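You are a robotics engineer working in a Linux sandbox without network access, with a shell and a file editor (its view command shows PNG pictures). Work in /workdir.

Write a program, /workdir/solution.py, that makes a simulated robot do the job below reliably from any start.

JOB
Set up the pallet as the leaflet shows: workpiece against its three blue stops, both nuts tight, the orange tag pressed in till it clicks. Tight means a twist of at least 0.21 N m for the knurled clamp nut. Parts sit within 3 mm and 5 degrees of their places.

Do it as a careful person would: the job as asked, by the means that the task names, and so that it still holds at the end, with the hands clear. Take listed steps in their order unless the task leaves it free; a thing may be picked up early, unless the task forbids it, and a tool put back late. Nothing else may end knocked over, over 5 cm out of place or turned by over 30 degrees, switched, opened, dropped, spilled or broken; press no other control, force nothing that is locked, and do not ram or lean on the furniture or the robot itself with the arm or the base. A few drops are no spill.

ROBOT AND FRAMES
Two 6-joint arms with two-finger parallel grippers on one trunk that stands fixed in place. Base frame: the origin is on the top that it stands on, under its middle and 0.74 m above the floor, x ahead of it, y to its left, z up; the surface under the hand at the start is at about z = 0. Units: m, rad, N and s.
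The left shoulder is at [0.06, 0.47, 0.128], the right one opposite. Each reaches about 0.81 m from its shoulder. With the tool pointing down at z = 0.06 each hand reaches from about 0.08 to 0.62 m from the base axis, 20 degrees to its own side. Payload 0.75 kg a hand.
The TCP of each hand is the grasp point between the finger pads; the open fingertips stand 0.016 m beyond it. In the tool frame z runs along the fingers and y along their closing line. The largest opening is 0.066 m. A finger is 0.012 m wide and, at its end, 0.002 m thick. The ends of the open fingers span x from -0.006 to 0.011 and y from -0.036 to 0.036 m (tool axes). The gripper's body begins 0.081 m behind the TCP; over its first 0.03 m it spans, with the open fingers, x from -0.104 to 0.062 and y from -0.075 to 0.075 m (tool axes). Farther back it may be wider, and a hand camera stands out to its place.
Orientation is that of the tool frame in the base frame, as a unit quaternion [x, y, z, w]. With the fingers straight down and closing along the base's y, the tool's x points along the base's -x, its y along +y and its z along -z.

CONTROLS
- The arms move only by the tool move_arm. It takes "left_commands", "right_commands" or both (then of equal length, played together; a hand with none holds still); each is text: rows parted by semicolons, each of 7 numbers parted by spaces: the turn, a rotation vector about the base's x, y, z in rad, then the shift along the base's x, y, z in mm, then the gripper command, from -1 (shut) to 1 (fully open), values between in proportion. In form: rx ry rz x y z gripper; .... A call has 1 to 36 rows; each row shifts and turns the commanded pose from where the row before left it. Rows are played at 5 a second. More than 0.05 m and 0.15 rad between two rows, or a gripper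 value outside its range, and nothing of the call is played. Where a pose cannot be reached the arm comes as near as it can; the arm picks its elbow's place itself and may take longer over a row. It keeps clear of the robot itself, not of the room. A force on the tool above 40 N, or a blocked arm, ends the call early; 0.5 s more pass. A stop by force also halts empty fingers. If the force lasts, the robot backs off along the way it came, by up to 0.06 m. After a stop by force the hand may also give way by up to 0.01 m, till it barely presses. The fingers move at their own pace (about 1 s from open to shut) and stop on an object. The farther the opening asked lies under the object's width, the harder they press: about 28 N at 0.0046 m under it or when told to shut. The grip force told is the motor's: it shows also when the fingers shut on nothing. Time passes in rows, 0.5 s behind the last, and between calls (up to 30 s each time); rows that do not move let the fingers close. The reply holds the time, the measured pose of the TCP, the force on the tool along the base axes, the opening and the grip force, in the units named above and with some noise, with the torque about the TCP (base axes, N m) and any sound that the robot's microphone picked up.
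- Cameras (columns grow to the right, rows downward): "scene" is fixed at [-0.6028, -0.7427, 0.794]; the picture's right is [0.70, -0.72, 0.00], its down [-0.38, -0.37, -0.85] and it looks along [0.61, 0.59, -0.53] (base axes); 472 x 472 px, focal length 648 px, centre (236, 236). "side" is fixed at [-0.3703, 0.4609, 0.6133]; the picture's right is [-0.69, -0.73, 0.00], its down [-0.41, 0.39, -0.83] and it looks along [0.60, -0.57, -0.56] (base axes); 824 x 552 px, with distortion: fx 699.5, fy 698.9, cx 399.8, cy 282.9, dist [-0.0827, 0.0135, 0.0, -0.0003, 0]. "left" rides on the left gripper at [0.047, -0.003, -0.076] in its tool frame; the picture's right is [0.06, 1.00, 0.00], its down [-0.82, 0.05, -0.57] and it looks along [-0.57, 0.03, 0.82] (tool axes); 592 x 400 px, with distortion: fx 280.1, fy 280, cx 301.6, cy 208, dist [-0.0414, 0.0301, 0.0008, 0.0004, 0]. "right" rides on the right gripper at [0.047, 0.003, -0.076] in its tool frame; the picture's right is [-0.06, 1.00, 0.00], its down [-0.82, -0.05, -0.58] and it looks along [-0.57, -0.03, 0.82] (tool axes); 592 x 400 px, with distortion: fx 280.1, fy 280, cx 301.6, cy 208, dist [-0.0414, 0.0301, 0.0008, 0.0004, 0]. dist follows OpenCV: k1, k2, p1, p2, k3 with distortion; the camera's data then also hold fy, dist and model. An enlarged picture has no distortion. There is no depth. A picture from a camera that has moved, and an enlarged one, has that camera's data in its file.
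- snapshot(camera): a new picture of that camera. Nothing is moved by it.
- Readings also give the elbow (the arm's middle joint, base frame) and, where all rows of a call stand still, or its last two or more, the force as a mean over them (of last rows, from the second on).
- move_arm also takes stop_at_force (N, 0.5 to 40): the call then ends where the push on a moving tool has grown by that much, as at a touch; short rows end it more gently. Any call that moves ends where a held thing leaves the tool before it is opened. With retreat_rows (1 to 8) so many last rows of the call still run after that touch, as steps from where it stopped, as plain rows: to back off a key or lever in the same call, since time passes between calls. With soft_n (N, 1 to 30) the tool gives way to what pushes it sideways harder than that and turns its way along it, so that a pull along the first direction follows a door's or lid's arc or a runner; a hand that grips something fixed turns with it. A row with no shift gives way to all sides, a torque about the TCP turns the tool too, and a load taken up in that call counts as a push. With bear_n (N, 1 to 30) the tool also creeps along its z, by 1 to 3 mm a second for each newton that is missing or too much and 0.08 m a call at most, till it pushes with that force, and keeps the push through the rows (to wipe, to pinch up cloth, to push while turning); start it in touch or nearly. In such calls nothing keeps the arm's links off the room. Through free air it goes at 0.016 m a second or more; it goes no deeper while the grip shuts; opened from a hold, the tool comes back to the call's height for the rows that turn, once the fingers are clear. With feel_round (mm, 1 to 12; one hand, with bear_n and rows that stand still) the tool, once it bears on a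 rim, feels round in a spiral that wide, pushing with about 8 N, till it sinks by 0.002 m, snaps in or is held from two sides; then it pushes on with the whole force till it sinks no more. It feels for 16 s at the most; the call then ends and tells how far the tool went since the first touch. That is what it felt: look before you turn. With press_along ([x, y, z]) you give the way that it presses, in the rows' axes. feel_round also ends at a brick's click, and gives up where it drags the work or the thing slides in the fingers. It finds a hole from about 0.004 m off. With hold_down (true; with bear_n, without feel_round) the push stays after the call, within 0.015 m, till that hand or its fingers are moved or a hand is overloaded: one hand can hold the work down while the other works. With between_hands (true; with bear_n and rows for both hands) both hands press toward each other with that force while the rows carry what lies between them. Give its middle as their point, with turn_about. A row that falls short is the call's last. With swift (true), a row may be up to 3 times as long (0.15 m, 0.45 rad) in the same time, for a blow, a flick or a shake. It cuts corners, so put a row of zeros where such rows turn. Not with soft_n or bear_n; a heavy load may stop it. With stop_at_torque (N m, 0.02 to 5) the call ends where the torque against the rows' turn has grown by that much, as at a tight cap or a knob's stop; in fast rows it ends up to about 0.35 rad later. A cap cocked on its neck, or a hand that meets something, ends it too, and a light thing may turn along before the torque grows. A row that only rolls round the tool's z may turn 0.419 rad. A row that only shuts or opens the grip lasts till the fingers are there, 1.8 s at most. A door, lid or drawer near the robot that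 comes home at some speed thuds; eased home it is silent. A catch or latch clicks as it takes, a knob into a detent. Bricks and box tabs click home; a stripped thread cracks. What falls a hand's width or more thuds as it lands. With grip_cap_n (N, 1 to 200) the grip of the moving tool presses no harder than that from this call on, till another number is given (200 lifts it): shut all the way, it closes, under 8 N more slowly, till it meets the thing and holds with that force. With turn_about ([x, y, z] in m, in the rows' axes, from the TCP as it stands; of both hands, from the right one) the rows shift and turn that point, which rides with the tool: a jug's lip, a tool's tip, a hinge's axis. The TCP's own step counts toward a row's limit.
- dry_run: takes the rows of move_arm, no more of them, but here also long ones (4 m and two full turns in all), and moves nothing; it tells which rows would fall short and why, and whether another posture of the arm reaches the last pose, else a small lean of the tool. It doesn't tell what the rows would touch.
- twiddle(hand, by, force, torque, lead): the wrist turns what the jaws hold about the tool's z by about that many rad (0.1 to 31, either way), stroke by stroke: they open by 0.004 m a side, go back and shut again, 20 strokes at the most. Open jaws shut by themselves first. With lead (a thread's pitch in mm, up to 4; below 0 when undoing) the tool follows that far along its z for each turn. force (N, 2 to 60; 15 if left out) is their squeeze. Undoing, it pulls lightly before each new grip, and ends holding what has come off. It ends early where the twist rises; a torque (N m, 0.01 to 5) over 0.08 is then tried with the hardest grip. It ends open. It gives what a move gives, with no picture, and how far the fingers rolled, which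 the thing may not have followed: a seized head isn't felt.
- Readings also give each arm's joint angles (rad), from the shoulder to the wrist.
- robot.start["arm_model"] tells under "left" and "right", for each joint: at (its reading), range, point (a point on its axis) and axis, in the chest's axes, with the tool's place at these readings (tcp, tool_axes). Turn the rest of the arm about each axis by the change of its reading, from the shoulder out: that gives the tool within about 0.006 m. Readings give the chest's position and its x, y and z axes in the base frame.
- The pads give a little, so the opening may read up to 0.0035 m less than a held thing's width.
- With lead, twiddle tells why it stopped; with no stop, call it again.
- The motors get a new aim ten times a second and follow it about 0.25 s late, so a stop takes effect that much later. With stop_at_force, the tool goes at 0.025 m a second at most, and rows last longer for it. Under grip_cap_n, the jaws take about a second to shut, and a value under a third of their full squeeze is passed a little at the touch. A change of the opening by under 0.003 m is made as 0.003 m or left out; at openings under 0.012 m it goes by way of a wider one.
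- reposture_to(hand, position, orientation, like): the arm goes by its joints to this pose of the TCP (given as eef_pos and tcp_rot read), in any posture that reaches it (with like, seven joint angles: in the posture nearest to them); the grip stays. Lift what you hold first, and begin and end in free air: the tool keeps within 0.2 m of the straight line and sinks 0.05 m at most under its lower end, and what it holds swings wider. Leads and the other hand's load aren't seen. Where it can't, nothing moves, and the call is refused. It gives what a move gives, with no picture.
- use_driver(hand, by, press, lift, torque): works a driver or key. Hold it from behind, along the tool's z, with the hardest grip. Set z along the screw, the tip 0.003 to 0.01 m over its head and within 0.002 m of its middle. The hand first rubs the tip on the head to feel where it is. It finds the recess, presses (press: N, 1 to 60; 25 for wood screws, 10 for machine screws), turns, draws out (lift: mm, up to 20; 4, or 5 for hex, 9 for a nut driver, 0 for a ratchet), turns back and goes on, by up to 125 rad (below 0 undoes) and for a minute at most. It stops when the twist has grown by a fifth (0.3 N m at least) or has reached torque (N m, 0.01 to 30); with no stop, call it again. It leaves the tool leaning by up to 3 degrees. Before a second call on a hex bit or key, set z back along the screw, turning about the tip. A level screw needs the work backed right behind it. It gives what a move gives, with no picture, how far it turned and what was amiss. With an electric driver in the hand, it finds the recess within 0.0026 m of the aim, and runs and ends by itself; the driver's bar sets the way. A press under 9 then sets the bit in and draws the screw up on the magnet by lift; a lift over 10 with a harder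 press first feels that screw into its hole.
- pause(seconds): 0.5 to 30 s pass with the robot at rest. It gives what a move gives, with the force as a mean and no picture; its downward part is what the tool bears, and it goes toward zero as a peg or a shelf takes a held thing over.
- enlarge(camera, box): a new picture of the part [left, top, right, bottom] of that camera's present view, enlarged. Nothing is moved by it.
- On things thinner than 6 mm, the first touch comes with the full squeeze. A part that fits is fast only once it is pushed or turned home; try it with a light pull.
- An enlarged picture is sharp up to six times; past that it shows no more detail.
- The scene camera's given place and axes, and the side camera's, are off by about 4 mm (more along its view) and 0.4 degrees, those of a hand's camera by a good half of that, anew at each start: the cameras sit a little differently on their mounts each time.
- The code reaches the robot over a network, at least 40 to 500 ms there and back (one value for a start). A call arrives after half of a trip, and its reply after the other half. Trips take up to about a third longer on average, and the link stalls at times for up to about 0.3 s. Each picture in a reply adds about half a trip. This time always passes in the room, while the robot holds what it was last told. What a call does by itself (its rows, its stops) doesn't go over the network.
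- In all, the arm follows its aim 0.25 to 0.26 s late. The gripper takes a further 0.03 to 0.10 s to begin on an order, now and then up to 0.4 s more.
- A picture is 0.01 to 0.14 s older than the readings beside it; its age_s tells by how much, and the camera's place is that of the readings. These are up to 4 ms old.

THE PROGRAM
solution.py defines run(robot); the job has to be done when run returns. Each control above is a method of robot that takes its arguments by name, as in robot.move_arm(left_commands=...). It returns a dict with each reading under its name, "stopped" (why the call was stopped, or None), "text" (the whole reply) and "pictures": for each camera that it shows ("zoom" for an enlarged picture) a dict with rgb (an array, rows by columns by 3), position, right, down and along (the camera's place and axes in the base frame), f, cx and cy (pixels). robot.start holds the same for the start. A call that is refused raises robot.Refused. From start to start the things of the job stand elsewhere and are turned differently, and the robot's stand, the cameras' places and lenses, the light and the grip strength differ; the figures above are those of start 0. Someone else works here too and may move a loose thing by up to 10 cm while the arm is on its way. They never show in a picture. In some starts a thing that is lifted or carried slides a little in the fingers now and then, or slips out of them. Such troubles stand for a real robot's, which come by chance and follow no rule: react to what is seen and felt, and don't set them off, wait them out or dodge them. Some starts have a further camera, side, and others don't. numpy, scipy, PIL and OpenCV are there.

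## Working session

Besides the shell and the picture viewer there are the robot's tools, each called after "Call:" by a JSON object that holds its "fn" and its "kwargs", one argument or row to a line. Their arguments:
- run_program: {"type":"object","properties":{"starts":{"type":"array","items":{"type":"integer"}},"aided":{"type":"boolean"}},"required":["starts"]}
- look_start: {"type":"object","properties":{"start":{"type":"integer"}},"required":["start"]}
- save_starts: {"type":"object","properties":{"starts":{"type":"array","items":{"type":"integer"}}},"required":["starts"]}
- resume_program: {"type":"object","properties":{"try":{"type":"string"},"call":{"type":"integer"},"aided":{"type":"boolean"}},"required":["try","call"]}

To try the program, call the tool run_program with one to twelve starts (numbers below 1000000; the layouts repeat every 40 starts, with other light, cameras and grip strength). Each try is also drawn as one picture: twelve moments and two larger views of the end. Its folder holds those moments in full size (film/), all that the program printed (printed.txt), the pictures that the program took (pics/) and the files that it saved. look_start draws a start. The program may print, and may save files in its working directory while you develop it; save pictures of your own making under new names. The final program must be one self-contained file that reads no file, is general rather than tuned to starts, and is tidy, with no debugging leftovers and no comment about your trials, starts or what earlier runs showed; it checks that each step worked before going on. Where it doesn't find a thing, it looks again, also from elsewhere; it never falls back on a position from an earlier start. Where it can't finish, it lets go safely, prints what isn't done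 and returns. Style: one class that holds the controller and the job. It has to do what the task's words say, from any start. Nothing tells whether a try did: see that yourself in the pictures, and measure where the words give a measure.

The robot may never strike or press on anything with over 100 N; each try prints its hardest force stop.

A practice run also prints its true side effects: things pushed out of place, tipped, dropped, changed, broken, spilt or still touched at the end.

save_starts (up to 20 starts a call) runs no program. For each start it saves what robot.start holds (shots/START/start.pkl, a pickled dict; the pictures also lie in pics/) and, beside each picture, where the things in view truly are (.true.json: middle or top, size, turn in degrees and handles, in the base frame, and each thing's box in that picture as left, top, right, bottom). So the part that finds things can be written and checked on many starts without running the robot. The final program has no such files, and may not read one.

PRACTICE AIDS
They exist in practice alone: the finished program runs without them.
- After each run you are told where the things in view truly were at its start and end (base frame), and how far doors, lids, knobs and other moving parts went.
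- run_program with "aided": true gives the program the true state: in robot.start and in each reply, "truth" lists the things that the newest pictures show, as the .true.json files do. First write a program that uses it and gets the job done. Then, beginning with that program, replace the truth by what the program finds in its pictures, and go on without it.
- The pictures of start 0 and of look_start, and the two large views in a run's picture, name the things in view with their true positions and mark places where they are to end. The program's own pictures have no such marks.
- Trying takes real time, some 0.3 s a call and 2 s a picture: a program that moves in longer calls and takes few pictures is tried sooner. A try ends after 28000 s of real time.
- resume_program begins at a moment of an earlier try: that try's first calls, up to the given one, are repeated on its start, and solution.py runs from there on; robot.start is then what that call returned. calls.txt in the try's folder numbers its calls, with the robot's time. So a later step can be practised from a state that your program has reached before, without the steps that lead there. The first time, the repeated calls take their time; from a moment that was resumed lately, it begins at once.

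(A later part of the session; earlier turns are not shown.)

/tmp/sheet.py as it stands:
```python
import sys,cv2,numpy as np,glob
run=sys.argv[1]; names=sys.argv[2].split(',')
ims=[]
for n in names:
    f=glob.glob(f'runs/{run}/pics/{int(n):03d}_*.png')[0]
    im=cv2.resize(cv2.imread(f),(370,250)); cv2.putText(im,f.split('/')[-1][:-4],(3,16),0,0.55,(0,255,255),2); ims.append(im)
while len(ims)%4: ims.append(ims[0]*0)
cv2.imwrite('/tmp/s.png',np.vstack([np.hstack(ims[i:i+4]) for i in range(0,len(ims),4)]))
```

Call:
{"fn": "run_program", "kwargs": {
  "starts": [125,132,133,134,135,136,137,138,139,140,141,142]
}}

```text
start 125: the program ran to its end; ended at 1229 s after 841 calls; force stops 0; side effects: none; picture: runs/051_start125/film.png
truly, at the start (base frame, m): grid pallet middle [0.145, -0.04, 0.047], turned -90.0 degrees; rest pad middle [0.089, 0.255, 0.013], turned 17.0 degrees; rest pad middle [0.052, 0.145, 0.01], turned 86.0 degrees; rest pad middle [0.106, 0.129, 0.022], turned -90.0 degrees; stop pin middle [0.278, 0.185, 0.022], turned 138.0 degrees; stop pin middle [0.198, 0.175, 0.031], turned -90.0 degrees; stop pin middle [0.072, 0.106, 0.022], turned -99.0 degrees; heel post middle [0.308, 0.227, 0.009], turned 84.0 degrees; heel post middle [0.244, 0.175, 0.038], turned -90.0 degrees; datum ball middle [0.113, 0.097, 0.022], turned -2.0 degrees; datum ball middle [0.211, 0.091, 0.008], turned -121.0 degrees; aluminium workpiece middle [0.19, -0.265, 0.025], turned -92.0 degrees; strap clamp middle [0.091, -0.242, 0.019], turned -92.0 degrees; thick washer middle [0.023, -0.208, 0.023], turned -92.0 degrees; strap clamp middle [0.09, -0.282, 0.019], turned -92.0 degrees; thick washer middle [0.02, -0.312, 0.023], turned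 -92.0 degrees
truly, at the end (base frame, m): grid pallet middle [0.145, -0.04, 0.047], turned -90.0 degrees; rest pad middle [0.145, -0.01, 0.025], turned 112.0 degrees; rest pad middle [0.145, -0.07, 0.025], turned -111.0 degrees; rest pad middle [0.175, -0.04, 0.026], turned 59.0 degrees; stop pin middle [0.175, 0.02, 0.035], turned -175.0 degrees; stop pin middle [0.205, -0.07, 0.035], turned 118.0 degrees; stop pin middle [0.205, -0.01, 0.035], turned 146.0 degrees; heel post middle [0.085, -0.01, 0.042], turned 95.0 degrees; heel post middle [0.085, -0.07, 0.042], turned -143.0 degrees; datum ball middle [0.205, -0.13, 0.035], turned -141.0 degrees; datum ball middle [0.085, 0.05, 0.035], turned -59.0 degrees; aluminium workpiece middle [0.168, -0.037, 0.05], turned -91.0 degrees; strap clamp middle [0.114, -0.069, 0.068], turned -90.0 degrees; thick washer middle [0.115, -0.07, 0.077], turned -179.0 degrees; strap clamp middle [0.114, -0.01, 0.068], turned -90.0 degrees; thick washer middle [0.115, -0.011, 0.077], turned -10.0 degrees
The pallet is set up.

start 132: the program ran to its end; ended at 1440 s after 837 calls; force stops 0; side effects: none; picture: runs/051_start132/film.png
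truly, at the start (base frame, m): grid pallet middle [0.145, -0.04, 0.047], turned -90.0 degrees; rest pad middle [0.106, 0.221, 0.022], turned -90.0 degrees; rest pad middle [0.106, 0.175, 0.022], turned -90.0 degrees; rest pad middle [0.03, 0.176, 0.013], turned -5.0 degrees; stop pin middle [0.278, 0.246, 0.022], turned -127.0 degrees; stop pin middle [0.198, 0.175, 0.031], turned -90.0 degrees; stop pin middle [0.245, 0.073, 0.008], turned 179.0 degrees; heel post middle [0.306, 0.208, 0.009], turned -88.0 degrees; heel post middle [0.244, 0.175, 0.038], turned -90.0 degrees; datum ball middle [0.152, 0.221, 0.031], turned -90.0 degrees; datum ball middle [0.152, 0.175, 0.031], turned -90.0 degrees; aluminium workpiece middle [0.258, -0.295, 0.025], turned -103.0 degrees; strap clamp middle [0.166, -0.252, 0.019], turned -103.0 degrees; thick washer middle [0.106, -0.205, 0.023], turned -103.0 degrees; strap clamp middle [0.157, -0.291, 0.019], turned -103.0 degrees; thick washer middle [0.082, -0.306, 0.023], turned -103.0 degrees
truly, at the end (base frame, m): grid pallet middle [0.145, -0.04, 0.047], turned -90.0 degrees; rest pad middle [0.145, -0.01, 0.025], turned 15.0 degrees; rest pad middle [0.175, -0.04, 0.026], turned 57.0 degrees; rest pad middle [0.145, -0.07, 0.025], turned -60.0 degrees; stop pin middle [0.205, -0.07, 0.035], turned -34.0 degrees; stop pin middle [0.205, -0.01, 0.035], turned 32.0 degrees; stop pin middle [0.175, 0.02, 0.035], turned 153.0 degrees; heel post middle [0.085, -0.01, 0.042], turned -54.0 degrees; heel post middle [0.085, -0.07, 0.042], turned -176.0 degrees; datum ball middle [0.085, 0.05, 0.035], turned -36.0 degrees; datum ball middle [0.205, -0.13, 0.035], turned 128.0 degrees; aluminium workpiece middle [0.168,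 -0.038, 0.05], turned -90.0 degrees; strap clamp middle [0.114, -0.069, 0.068], turned -90.0 degrees; thick washer middle [0.115, -0.07, 0.077], turned 164.0 degrees; strap clamp middle [0.114, -0.01, 0.068], turned -89.0 degrees; thick washer middle [0.115, -0.01, 0.077], turned -156.0 degrees
The pallet is set up.

start 133: the program ran to its end; ended at 1195 s after 793 calls; force stops 0; side effects: none; picture: runs/051_start133/film.png
truly, at the start (base frame, m): grid pallet middle [0.145, -0.04, 0.047], turned -90.0 degrees; rest pad middle [0.106, 0.221, 0.022], turned -90.0 degrees; rest pad middle [0.106, 0.175, 0.022], turned -90.0 degrees; rest pad middle [0.106, 0.129, 0.022], turned -90.0 degrees; stop pin middle [0.198, 0.221, 0.031], turned -90.0 degrees; stop pin middle [0.198, 0.175, 0.031], turned -90.0 degrees; stop pin middle [0.255, 0.077, 0.008], turned 177.0 degrees; heel post middle [0.25, 0.252, 0.03], turned 126.0 degrees; heel post middle [0.201, 0.098, 0.03], turned 27.0 degrees; datum ball middle [0.07, 0.223, 0.022], turned 8.0 degrees; datum ball middle [0.152, 0.175, 0.031], turned -90.0 degrees; aluminium workpiece middle [0.2, -0.242, 0.025], turned -86.0 degrees; strap clamp middle [0.1, -0.229, 0.019], turned -86.0 degrees; thick washer middle [0.029, -0.202, 0.023], turned -86.0 degrees; strap clamp middle [0.103, -0.269, 0.019], turned -86.0 degrees; thick washer middle [0.036, -0.306, 0.023], turned -86.0 degrees
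truly, at the end (base frame, m): grid pallet middle [0.145, -0.04, 0.047], turned -90.0 degrees; rest pad middle [0.145, -0.07, 0.025], turned 21.0 degrees; rest pad middle [0.145, -0.01, 0.025], turned 142.0 degrees; rest pad middle [0.175, -0.04, 0.026], turned 79.0 degrees; stop pin middle [0.205, -0.07, 0.035], turned 79.0 degrees; stop pin middle [0.205, -0.01, 0.035], turned 54.0 degrees; stop pin middle [0.175, 0.02, 0.035], turned -169.0 degrees; heel post middle [0.085, -0.01, 0.042], turned 28.0 degrees; heel post middle [0.085, -0.07, 0.042], turned -32.0 degrees; datum ball middle [0.205, -0.13, 0.035], turned -87.0 degrees; datum ball middle [0.085, 0.05, 0.035], turned 22.0 degrees; aluminium workpiece middle [0.168, -0.037, 0.05], turned -90.0 degrees; strap clamp middle [0.114, -0.069, 0.068], turned -90.0 degrees; thick washer middle [0.115, -0.07, 0.077], turned 165.0 degrees; strap clamp middle [0.114, -0.01, 0.068], turned -90.0 degrees; thick washer middle [0.114, -0.01, 0.077], turned 22.0 degrees
carry out: the strap is not where it was
The pallet is set up.

start 134: the program ran to its end; ended at 1171 s after 779 calls; force stops 0; side effects: none; picture: runs/051_start134/film.png
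truly, at the start (base frame, m): grid pallet middle [0.196, -0.031, 0.047], turned 11.0 degrees; rest pad middle [0.126, 0.213, 0.022], turned -93.0 degrees; rest pad middle [0.124, 0.167, 0.022], turned -93.0 degrees; rest pad middle [0.122, 0.121, 0.022], turned -93.0 degrees; stop pin middle [0.215, 0.255, 0.022], turned -57.0 degrees; stop pin middle [0.216, 0.163, 0.031], turned -93.0 degrees; stop pin middle [0.214, 0.117, 0.031], turned -93.0 degrees; heel post middle [0.179, 0.253, 0.03], turned -44.0 degrees; heel post middle [0.262, 0.16, 0.038], turned -93.0 degrees; datum ball middle [0.252, 0.255, 0.022], turned -8.0 degrees; datum ball middle [0.17, 0.165, 0.031], turned -93.0 degrees; aluminium workpiece middle [0.223, -0.3, 0.025], turned -112.0 degrees; strap clamp middle [0.139, -0.245, 0.019], turned -112.0 degrees; thick washer middle [0.086, -0.19, 0.023], turned -112.0 degrees; strap clamp middle [0.124, -0.283, 0.019], turned -112.0 degrees; thick washer middle [0.048, -0.287, 0.023], turned -112.0 degrees
truly, at the end (base frame, m): grid pallet middle [0.196, -0.031, 0.047], turned 11.0 degrees; rest pad middle [0.226, -0.026, 0.025], turned 50.0 degrees; rest pad middle [0.166, -0.037, 0.025], turned -111.0 degrees; rest pad middle [0.19, -0.002, 0.026], turned 156.0 degrees; stop pin middle [0.131, -0.013, 0.035], turned -25.0 degrees; stop pin middle [0.214, 0.034, 0.035], turned 106.0 degrees; stop pin middle [0.155, 0.022, 0.035], turned 44.0 degrees; heel post middle [0.178, -0.096, 0.042], turned 140.0 degrees; heel post middle [0.237, -0.084, 0.042], turned 96.0 degrees; datum ball middle [0.273, 0.045, 0.035], turned 137.0 degrees; datum ball middle [0.119, -0.107, 0.035], turned 40.0 degrees; aluminium workpiece middle [0.189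, -0.009, 0.05], turned 10.0 degrees; strap clamp middle [0.232, -0.056, 0.068], turned 10.0 degrees; thick washer middle [0.231, -0.055, 0.077], turned -121.0 degrees; strap clamp middle [0.173, -0.067, 0.068], turned 10.0 degrees; thick washer middle [0.172, -0.067, 0.077], turned 80.0 degrees
The pallet is set up.

start 135: the program ran to its end; ended at 1159 s after 793 calls; force stops 0; side effects: none; picture: runs/051_start135/film.png
truly, at the start (base frame, m): grid pallet middle [0.145, -0.04, 0.047], turned -90.0 degrees; rest pad middle [0.106, 0.221, 0.022], turned -90.0 degrees; rest pad middle [0.106, 0.175, 0.022], turned -90.0 degrees; rest pad middle [0.106, 0.129, 0.022], turned -90.0 degrees; stop pin middle [0.278, 0.171, 0.022], turned -34.0 degrees; stop pin middle [0.198, 0.175, 0.031], turned -90.0 degrees; stop pin middle [0.198, 0.129, 0.031], turned -90.0 degrees; heel post middle [0.244, 0.221, 0.038], turned -90.0 degrees; heel post middle [0.244, 0.175, 0.038], turned -90.0 degrees; datum ball middle [0.16, 0.254, 0.022], turned -75.0 degrees; datum ball middle [0.152, 0.175, 0.031], turned -90.0 degrees; aluminium workpiece middle [0.206, -0.318, 0.025], turned -102.0 degrees; strap clamp middle [0.115, -0.252, 0.019], turned -96.0 degrees; thick washer middle [0.05, -0.213, 0.023], turned -96.0 degrees; strap clamp middle [0.111, -0.292, 0.019], turned -96.0 degrees; thick washer middle [0.039, -0.316, 0.023], turned -96.0 degrees
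truly, at the end (base frame, m): grid pallet middle [0.145, -0.04, 0.047], turned -90.0 degrees; rest pad middle [0.145, -0.07, 0.025], turned 160.0 degrees; rest pad middle [0.145, -0.01, 0.025], turned 166.0 degrees; rest pad middle [0.175, -0.04, 0.026], turned -175.0 degrees; stop pin middle [0.175, 0.02, 0.035], turned 16.0 degrees; stop pin middle [0.205, -0.07, 0.035], turned 109.0 degrees; stop pin middle [0.205, -0.01, 0.035], turned 79.0 degrees; heel post middle [0.085, -0.01, 0.042], turned 157.0 degrees; heel post middle [0.085, -0.07, 0.042], turned 159.0 degrees; datum ball middle [0.085, 0.05, 0.035], turned -18.0 degrees; datum ball middle [0.205, -0.13, 0.035], turned 131.0 degrees; aluminium workpiece middle [0.168, -0.038, 0.05], turned -90.0 degrees; strap clamp middle [0.114, -0.07, 0.068], turned -90.0 degrees; thick washer middle [0.115, -0.07, 0.077], turned -165.0 degrees; strap clamp middle [0.114, -0.01, 0.068], turned -90.0 degrees; thick washer middle [0.115, -0.01, 0.077], turned 129.0 degrees
The pallet is set up.

start 136: the program ran to its end; ended at 1044 s after 786 calls; force stops 0; side effects: none; picture: runs/051_start136/film.png
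truly, at the start (base frame, m): grid pallet middle [0.145, -0.04, 0.047], turned -90.0 degrees; rest pad middle [0.106, 0.221, 0.022], turned -90.0 degrees; rest pad middle [0.106, 0.175, 0.022], turned -90.0 degrees; rest pad middle [0.106, 0.129, 0.022], turned -90.0 degrees; stop pin middle [0.207, 0.254, 0.022], turned 101.0 degrees; stop pin middle [0.198, 0.175, 0.031], turned -90.0 degrees; stop pin middle [0.198, 0.129, 0.031], turned -90.0 degrees; heel post middle [0.227, 0.097, 0.03], turned -121.0 degrees; heel post middle [0.244, 0.175, 0.038], turned -90.0 degrees; datum ball middle [0.071, 0.228, 0.022], turned 0.0 degrees; datum ball middle [0.152, 0.175, 0.031], turned -90.0 degrees; aluminium workpiece middle [0.257, -0.253, 0.025], turned -80.0 degrees; strap clamp middle [0.156, -0.25, 0.019], turned -80.0 degrees; thick washer middle [0.083, -0.231, 0.023], turned -80.0 degrees; strap clamp middle [0.163, -0.29, 0.019], turned -80.0 degrees; thick washer middle [0.101, -0.333, 0.023], turned -80.0 degrees
truly, at the end (base frame, m): grid pallet middle [0.145, -0.04, 0.047], turned -90.0 degrees; rest pad middle [0.145, -0.07, 0.025], turned 159.0 degrees; rest pad middle [0.145, -0.01, 0.025], turned 170.0 degrees; rest pad middle [0.175, -0.04, 0.026], turned 74.0 degrees; stop pin middle [0.175, 0.02, 0.035], turned 51.0 degrees; stop pin middle [0.205, -0.07, 0.035], turned 124.0 degrees; stop pin middle [0.205, -0.01, 0.035], turned 43.0 degrees; heel post middle [0.085, -0.07, 0.042], turned 176.0 degrees; heel post middle [0.085, -0.01, 0.042], turned -24.0 degrees; datum ball middle [0.205, -0.13, 0.035], turned -96.0 degrees; datum ball middle [0.085, 0.05, 0.035], turned 30.0 degrees; aluminium workpiece middle [0.168, -0.038, 0.05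], turned -90.0 degrees; strap clamp middle [0.114, -0.01, 0.068], turned -90.0 degrees; thick washer middle [0.115, -0.07, 0.077], turned -21.0 degrees; strap clamp middle [0.114, -0.069, 0.068], turned -90.0 degrees; thick washer middle [0.115, -0.01, 0.077], turned 166.0 degrees
The pallet is set up.

start 137: the program ran to its end; ended at 1352 s after 803 calls; force stops 0; side effects: none; picture: runs/051_start137/film.png
truly, at the start (base frame, m): grid pallet middle [0.145, -0.04, 0.047], turned -90.0 degrees; rest pad middle [0.106, 0.221, 0.022], turned -90.0 degrees; rest pad middle [0.106, 0.175, 0.022], turned -90.0 degrees; rest pad middle [0.099, 0.086, 0.01], turned -135.0 degrees; stop pin middle [0.139, 0.253, 0.022], turned 29.0 degrees; stop pin middle [0.247, 0.075, 0.008], turned 22.0 degrees; stop pin middle [0.198, 0.129, 0.031], turned -90.0 degrees; heel post middle [0.072, 0.254, 0.03], turned -168.0 degrees; heel post middle [0.244, 0.175, 0.038], turned -90.0 degrees; datum ball middle [0.24, 0.253, 0.022], turned -136.0 degrees; datum ball middle [0.152, 0.175, 0.031], turned -90.0 degrees; aluminium workpiece middle [0.267, -0.25, 0.025], turned -89.0 degrees; strap clamp middle [0.168, -0.231, 0.019], turned -89.0 degrees; thick washer middle [0.098, -0.2, 0.023], turned -89.0 degrees; strap clamp middle [0.168, -0.271, 0.019], turned -89.0 degrees; thick washer middle [0.099, -0.304, 0.023], turned -89.0 degrees
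truly, at the end (base frame, m): grid pallet middle [0.145, -0.04, 0.047], turned -90.0 degrees; rest pad middle [0.145, -0.01, 0.025], turned 11.0 degrees; rest pad middle [0.175, -0.04, 0.026], turned 62.0 degrees; rest pad middle [0.145, -0.07, 0.025], turned -57.0 degrees; stop pin middle [0.205, -0.07, 0.035], turned -120.0 degrees; stop pin middle [0.175, 0.02, 0.035], turned 145.0 degrees; stop pin middle [0.205, -0.01, 0.035], turned 33.0 degrees; heel post middle [0.085, -0.01, 0.042], turned -78.0 degrees; heel post middle [0.085, -0.07, 0.042], turned 159.0 degrees; datum ball middle [0.085, 0.05, 0.035], turned 22.0 degrees; datum ball middle [0.205, -0.13, 0.035], turned 129.0 degrees; aluminium workpiece middle [0.168, -0.037, 0.05], turned -91.0 degrees; strap clamp middle [0.114, -0.01, 0.068], turned -90.0 degrees; thick washer middle [0.115, -0.07, 0.077], turned 113.0 degrees; strap clamp middle [0.114, -0.07, 0.068], turned -91.0 degrees; thick washer middle [0.115, -0.01, 0.077], turned -105.0 degrees
The pallet is set up.

start 138: the program ran to its end; ended at 1640 s after 842 calls; force stops 0; side effects: none; picture: runs/051_start138/film.png
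truly, at the start (base frame, m): grid pallet middle [0.145, -0.04, 0.047], turned -90.0 degrees; rest pad middle [0.106, 0.221, 0.022], turned -90.0 degrees; rest pad middle [0.106, 0.175, 0.022], turned -90.0 degrees; rest pad middle [0.01, 0.118, 0.009], turned 128.0 degrees; stop pin middle [0.235, 0.275, 0.008], turned 179.0 degrees; stop pin middle [0.249, 0.083, 0.008], turned 33.0 degrees; stop pin middle [0.198, 0.129, 0.031], turned -90.0 degrees; heel post middle [0.244, 0.221, 0.038], turned -90.0 degrees; heel post middle [0.244, 0.175, 0.038], turned -90.0 degrees; datum ball middle [0.28, 0.146, 0.022], turned -74.0 degrees; datum ball middle [0.152, 0.175, 0.031], turned -90.0 degrees; aluminium workpiece middle [0.266, -0.286, 0.025], turned 88.0 degrees; strap clamp middle [0.177, -0.238, 0.019], turned -94.0 degrees; thick washer middle [0.11, -0.202, 0.023], turned -94.0 degrees; strap clamp middle [0.174, -0.278, 0.019], turned -94.0 degrees; thick washer middle [0.103, -0.306, 0.023], turned -94.0 degrees
truly, at the end (base frame, m): grid pallet middle [0.145, -0.04, 0.047], turned -90.0 degrees; rest pad middle [0.145, -0.01, 0.025], turned 10.0 degrees; rest pad middle [0.175, -0.04, 0.026], turned 61.0 degrees; rest pad middle [0.145, -0.07, 0.025], turned -55.0 degrees; stop pin middle [0.205, -0.07, 0.035], turned -169.0 degrees; stop pin middle [0.175, 0.02, 0.035], turned -79.0 degrees; stop pin middle [0.205, -0.01, 0.035], turned 56.0 degrees; heel post middle [0.085, -0.01, 0.042], turned 173.0 degrees; heel post middle [0.085, -0.07, 0.042], turned -169.0 degrees; datum ball middle [0.205, -0.13, 0.035], turned 29.0 degrees; datum ball middle [0.085, 0.05, 0.035], turned 72.0 degrees; aluminium workpiece middle [0.168, -0.037, 0.05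], turned -90.0 degrees; strap clamp middle [0.114, -0.069, 0.068], turned -90.0 degrees; thick washer middle [0.115, -0.07, 0.077], turned -162.0 degrees; strap clamp middle [0.114, -0.01, 0.068], turned -90.0 degrees; thick washer middle [0.115, -0.009, 0.077], turned 142.0 degrees
The pallet is set up.

start 139: the program ran to its end; ended at 1259 s after 808 calls; force stops 0; side effects: none; picture: runs/051_start139/film.png
truly, at the start (base frame, m): grid pallet middle [0.145, -0.04, 0.047], turned -90.0 degrees; rest pad middle [0.106, 0.221, 0.022], turned -90.0 degrees; rest pad middle [0.106, 0.175, 0.022], turned -90.0 degrees; rest pad middle [0.106, 0.129, 0.022], turned -90.0 degrees; stop pin middle [0.168, 0.253, 0.022], turned -111.0 degrees; stop pin middle [0.21, 0.097, 0.022], turned -167.0 degrees; stop pin middle [0.245, 0.098, 0.022], turned -163.0 degrees; heel post middle [0.265, 0.282, 0.009], turned 175.0 degrees; heel post middle [0.244, 0.175, 0.038], turned -90.0 degrees; datum ball middle [0.152, 0.221, 0.031], turned -90.0 degrees; datum ball middle [0.152, 0.175, 0.031], turned -90.0 degrees; aluminium workpiece middle [0.247, -0.256, 0.025], turned -94.0 degrees; strap clamp middle [0.149, -0.229, 0.019], turned -94.0 degrees; thick washer middle [0.083, -0.192, 0.023], turned -94.0 degrees; strap clamp middle [0.146, -0.269, 0.019], turned -94.0 degrees; thick washer middle [0.075, -0.296, 0.023], turned -94.0 degrees
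truly, at the end (base frame, m): grid pallet middle [0.145, -0.04, 0.047], turned -90.0 degrees; rest pad middle [0.145, -0.07, 0.025], turned 6.0 degrees; rest pad middle [0.145, -0.01, 0.025], turned -178.0 degrees; rest pad middle [0.175, -0.04, 0.026], turned 163.0 degrees; stop pin middle [0.175, 0.02, 0.035], turned -152.0 degrees; stop pin middle [0.205, -0.07, 0.035], turned 33.0 degrees; stop pin middle [0.205, -0.01, 0.035], turned 11.0 degrees; heel post middle [0.085, -0.01, 0.042], turned -84.0 degrees; heel post middle [0.085, -0.07, 0.042], turned -161.0 degrees; datum ball middle [0.085, 0.05, 0.035], turned -92.0 degrees; datum ball middle [0.205, -0.13, 0.035], turned 123.0 degrees; aluminium workpiece middle [0.168, -0.038, 0.05], turned -90.0 degrees; strap clamp middle [0.114, -0.009, 0.068], turned -89.0 degrees; thick washer middle [0.115, -0.069, 0.077], turned -35.0 degrees; strap clamp middle [0.114, -0.07, 0.068], turned -90.0 degrees; thick washer middle [0.115, -0.01, 0.077], turned 157.0 degrees
The pallet is set up.

start 140: the program ran to its end; ended at 1077 s after 757 calls; force stops 0; side effects: none; picture: runs/051_start140/film.png
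truly, at the start (base frame, m): grid pallet middle [0.145, -0.04, 0.047], turned -90.0 degrees; rest pad middle [0.077, 0.239, 0.022], turned -84.0 degrees; rest pad middle [0.082, 0.193, 0.022], turned -84.0 degrees; rest pad middle [0.087, 0.148, 0.022], turned -84.0 degrees; stop pin middle [0.168, 0.249, 0.031], turned -84.0 degrees; stop pin middle [0.173, 0.203, 0.031], turned -84.0 degrees; stop pin middle [0.199, 0.1, 0.022], turned 131.0 degrees; heel post middle [0.278, 0.164, 0.03], turned 120.0 degrees; heel post middle [0.219, 0.208, 0.038], turned -84.0 degrees; datum ball middle [0.274, 0.111, 0.022], turned -1.0 degrees; datum ball middle [0.127, 0.198, 0.031], turned -84.0 degrees; aluminium workpiece middle [0.262, -0.259, 0.025], turned -84.0 degrees; strap clamp middle [0.161, -0.251, 0.019], turned -84.0 degrees; thick washer middle [0.089, -0.226, 0.023], turned -84.0 degrees; strap clamp middle [0.166, -0.29, 0.019], turned -84.0 degrees; thick washer middle [0.101, -0.33, 0.023], turned -84.0 degrees
truly, at the end (base frame, m): grid pallet middle [0.145, -0.04, 0.047], turned -90.0 degrees; rest pad middle [0.145, -0.07, 0.025], turned -173.0 degrees; rest pad middle [0.145, -0.01, 0.025], turned -169.0 degrees; rest pad middle [0.175, -0.04, 0.026], turned 116.0 degrees; stop pin middle [0.175, 0.02, 0.035], turned -12.0 degrees; stop pin middle [0.205, -0.07, 0.035], turned 113.0 degrees; stop pin middle [0.205, -0.01, 0.035], turned -69.0 degrees; heel post middle [0.085, -0.07, 0.042], turned 44.0 degrees; heel post middle [0.085, -0.01, 0.042], turned 179.0 degrees; datum ball middle [0.205, -0.13, 0.035], turned -99.0 degrees; datum ball middle [0.085, 0.05, 0.035], turned 49.0 degrees; aluminium workpiece middle [0.168, -0.038,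 0.05], turned -90.0 degrees; strap clamp middle [0.114, -0.07, 0.068], turned -91.0 degrees; thick washer middle [0.115, -0.069, 0.077], turned 24.0 degrees; strap clamp middle [0.114, -0.01, 0.068], turned -90.0 degrees; thick washer middle [0.115, -0.01, 0.077], turned 179.0 degrees
carry out: left arm: stopped in row 15 (left hand): the held thing left the tool; the commanded pose is now the measured one
recover: the datum ball has slipped out
The pallet is set up.

start 141: the program ran to its end; ended at 1674 s after 885 calls; force stops 0; side effects: none; picture: runs/051_start141/film.png
truly, at the start (base frame, m): grid pallet middle [0.145, -0.04, 0.047], turned -90.0 degrees; rest pad middle [0.087, 0.234, 0.022], turned -84.0 degrees; rest pad middle [0.092, 0.188, 0.022], turned -84.0 degrees; rest pad middle [0.097, 0.142, 0.022], turned -84.0 degrees; stop pin middle [0.28, 0.228, 0.022], turned 161.0 degrees; stop pin middle [0.229, 0.107, 0.008], turned 6.0 degrees; stop pin middle [0.188, 0.152, 0.031], turned -84.0 degrees; heel post middle [0.28, 0.173, 0.03], turned -56.0 degrees; heel post middle [0.229, 0.203, 0.038], turned -84.0 degrees; datum ball middle [0.133, 0.239, 0.031], turned -84.0 degrees; datum ball middle [0.137, 0.193, 0.031], turned -84.0 degrees; aluminium workpiece middle [0.259, -0.253, 0.025], turned -79.0 degrees; strap clamp middle [0.158, -0.252, 0.019], turned -79.0 degrees; thick washer middle [0.084, -0.234, 0.023], turned -79.0 degrees; strap clamp middle [0.165, -0.291, 0.019], turned -79.0 degrees; thick washer middle [0.104, -0.336, 0.023], turned -79.0 degrees
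truly, at the end (base frame, m): grid pallet middle [0.145, -0.04, 0.047], turned -90.0 degrees; rest pad middle [0.145, -0.07, 0.025], turned 31.0 degrees; rest pad middle [0.145, -0.01, 0.025], turned -179.0 degrees; rest pad middle [0.175, -0.04, 0.026], turned 72.0 degrees; stop pin middle [0.175, 0.02, 0.035], turned 86.0 degrees; stop pin middle [0.205, -0.01, 0.035], turned 55.0 degrees; heel post middle [0.085, -0.07, 0.042], turned -57.0 degrees; heel post middle [0.085, -0.01, 0.042], turned 130.0 degrees; datum ball middle [0.085, 0.05, 0.035], turned -28.0 degrees; datum ball middle [0.205, -0.13, 0.035], turned 51.0 degrees; aluminium workpiece middle [0.168, -0.038, 0.05], turned -90.0 degrees; strap clamp middle [0.114, -0.07, 0.068], turned -91.0 degrees; thick washer middle [0.115, -0.07, 0.077], turned -90.0 degrees; strap clamp middle [0.114, -0.01, 0.068], turned -90.0 degrees; thick washer middle [0.115, -0.01, 0.077], turned -171.0 degrees; knurled clamp nut middle [0.115, -0.07, 0.088], turned -54.0 degrees
carry out: left arm: stopped in row 12 (left hand): the held thing left the tool; the commanded pose is now the measured one
recover: the heel post has slipped out
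carry out: right arm: stopped in row 5 (right hand): the held thing left the tool; the commanded pose is now the measured one
recover: the heel post has slipped out
The pallet is set up.

start 142: the program ran to its end; ended at 1225 s after 812 calls; force stops 0; side effects: none; picture: runs/051_start142/film.png
truly, at the start (base frame, m): grid pallet middle [0.145, -0.04, 0.047], turned -90.0 degrees; rest pad middle [0.071, 0.255, 0.013], turned 110.0 degrees; rest pad middle [0.106, 0.175, 0.022], turned -90.0 degrees; rest pad middle [0.106, 0.129, 0.022], turned -90.0 degrees; stop pin middle [0.097, 0.095, 0.022], turned -117.0 degrees; stop pin middle [0.198, 0.175, 0.031], turned -90.0 degrees; stop pin middle [0.198, 0.129, 0.031], turned -90.0 degrees; heel post middle [0.212, 0.095, 0.03], turned -175.0 degrees; heel post middle [0.244, 0.175, 0.038], turned -90.0 degrees; datum ball middle [0.163, 0.096, 0.022], turned 153.0 degrees; datum ball middle [0.24, 0.058, 0.008], turned 10.0 degrees; aluminium workpiece middle [0.256, -0.262, 0.025], turned -85.0 degrees; strap clamp middle [0.156, -0.25, 0.019], turned -85.0 degrees; thick washer middle [0.084, -0.224, 0.023], turned -85.0 degrees; strap clamp middle [0.159, -0.29, 0.019], turned -85.0 degrees; thick washer middle [0.093, -0.328, 0.023], turned -85.0 degrees
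truly, at the end (base frame, m): grid pallet middle [0.145, -0.04, 0.047], turned -90.0 degrees; rest pad middle [0.145, -0.07, 0.025], turned -157.0 degrees; rest pad middle [0.145, -0.01, 0.025], turned -151.0 degrees; rest pad middle [0.175, -0.04, 0.026], turned 154.0 degrees; stop pin middle [0.175, 0.02, 0.035], turned -87.0 degrees; stop pin middle [0.205, -0.07, 0.035], turned 33.0 degrees; stop pin middle [0.205, -0.01, 0.035], turned 11.0 degrees; heel post middle [0.085, -0.07, 0.042], turned 153.0 degrees; heel post middle [0.085, -0.01, 0.042], turned -21.0 degrees; datum ball middle [0.205, -0.13, 0.035], turned 13.0 degrees; datum ball middle [0.085, 0.05, 0.035], turned 3.0 degrees; aluminium workpiece middle [0.168, -0.038, 0.05], turned -90.0 degrees; strap clamp middle [0.114, -0.01, 0.068], turned -90.0 degrees; thick washer middle [0.115, -0.069, 0.077], turned 157.0 degrees; strap clamp middle [0.114, -0.07, 0.068], turned -90.0 degrees; thick washer middle [0.114, -0.01, 0.077], turned 151.0 degrees
The pallet is set up.
```

```bash
cd /workdir; rm -f /tmp/ends_051.png /tmp/s.png; python3 dev/ends.py 051; L=$(ls runs/051_start141/pics/*.png | sed 's/.*\///;s/_.*//' | sort -n | tail -8 | tr '\n' ',' | sed 's/,$//'); python3 /tmp/sheet.py 051_start141 $L
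```

```text
(no output)
```

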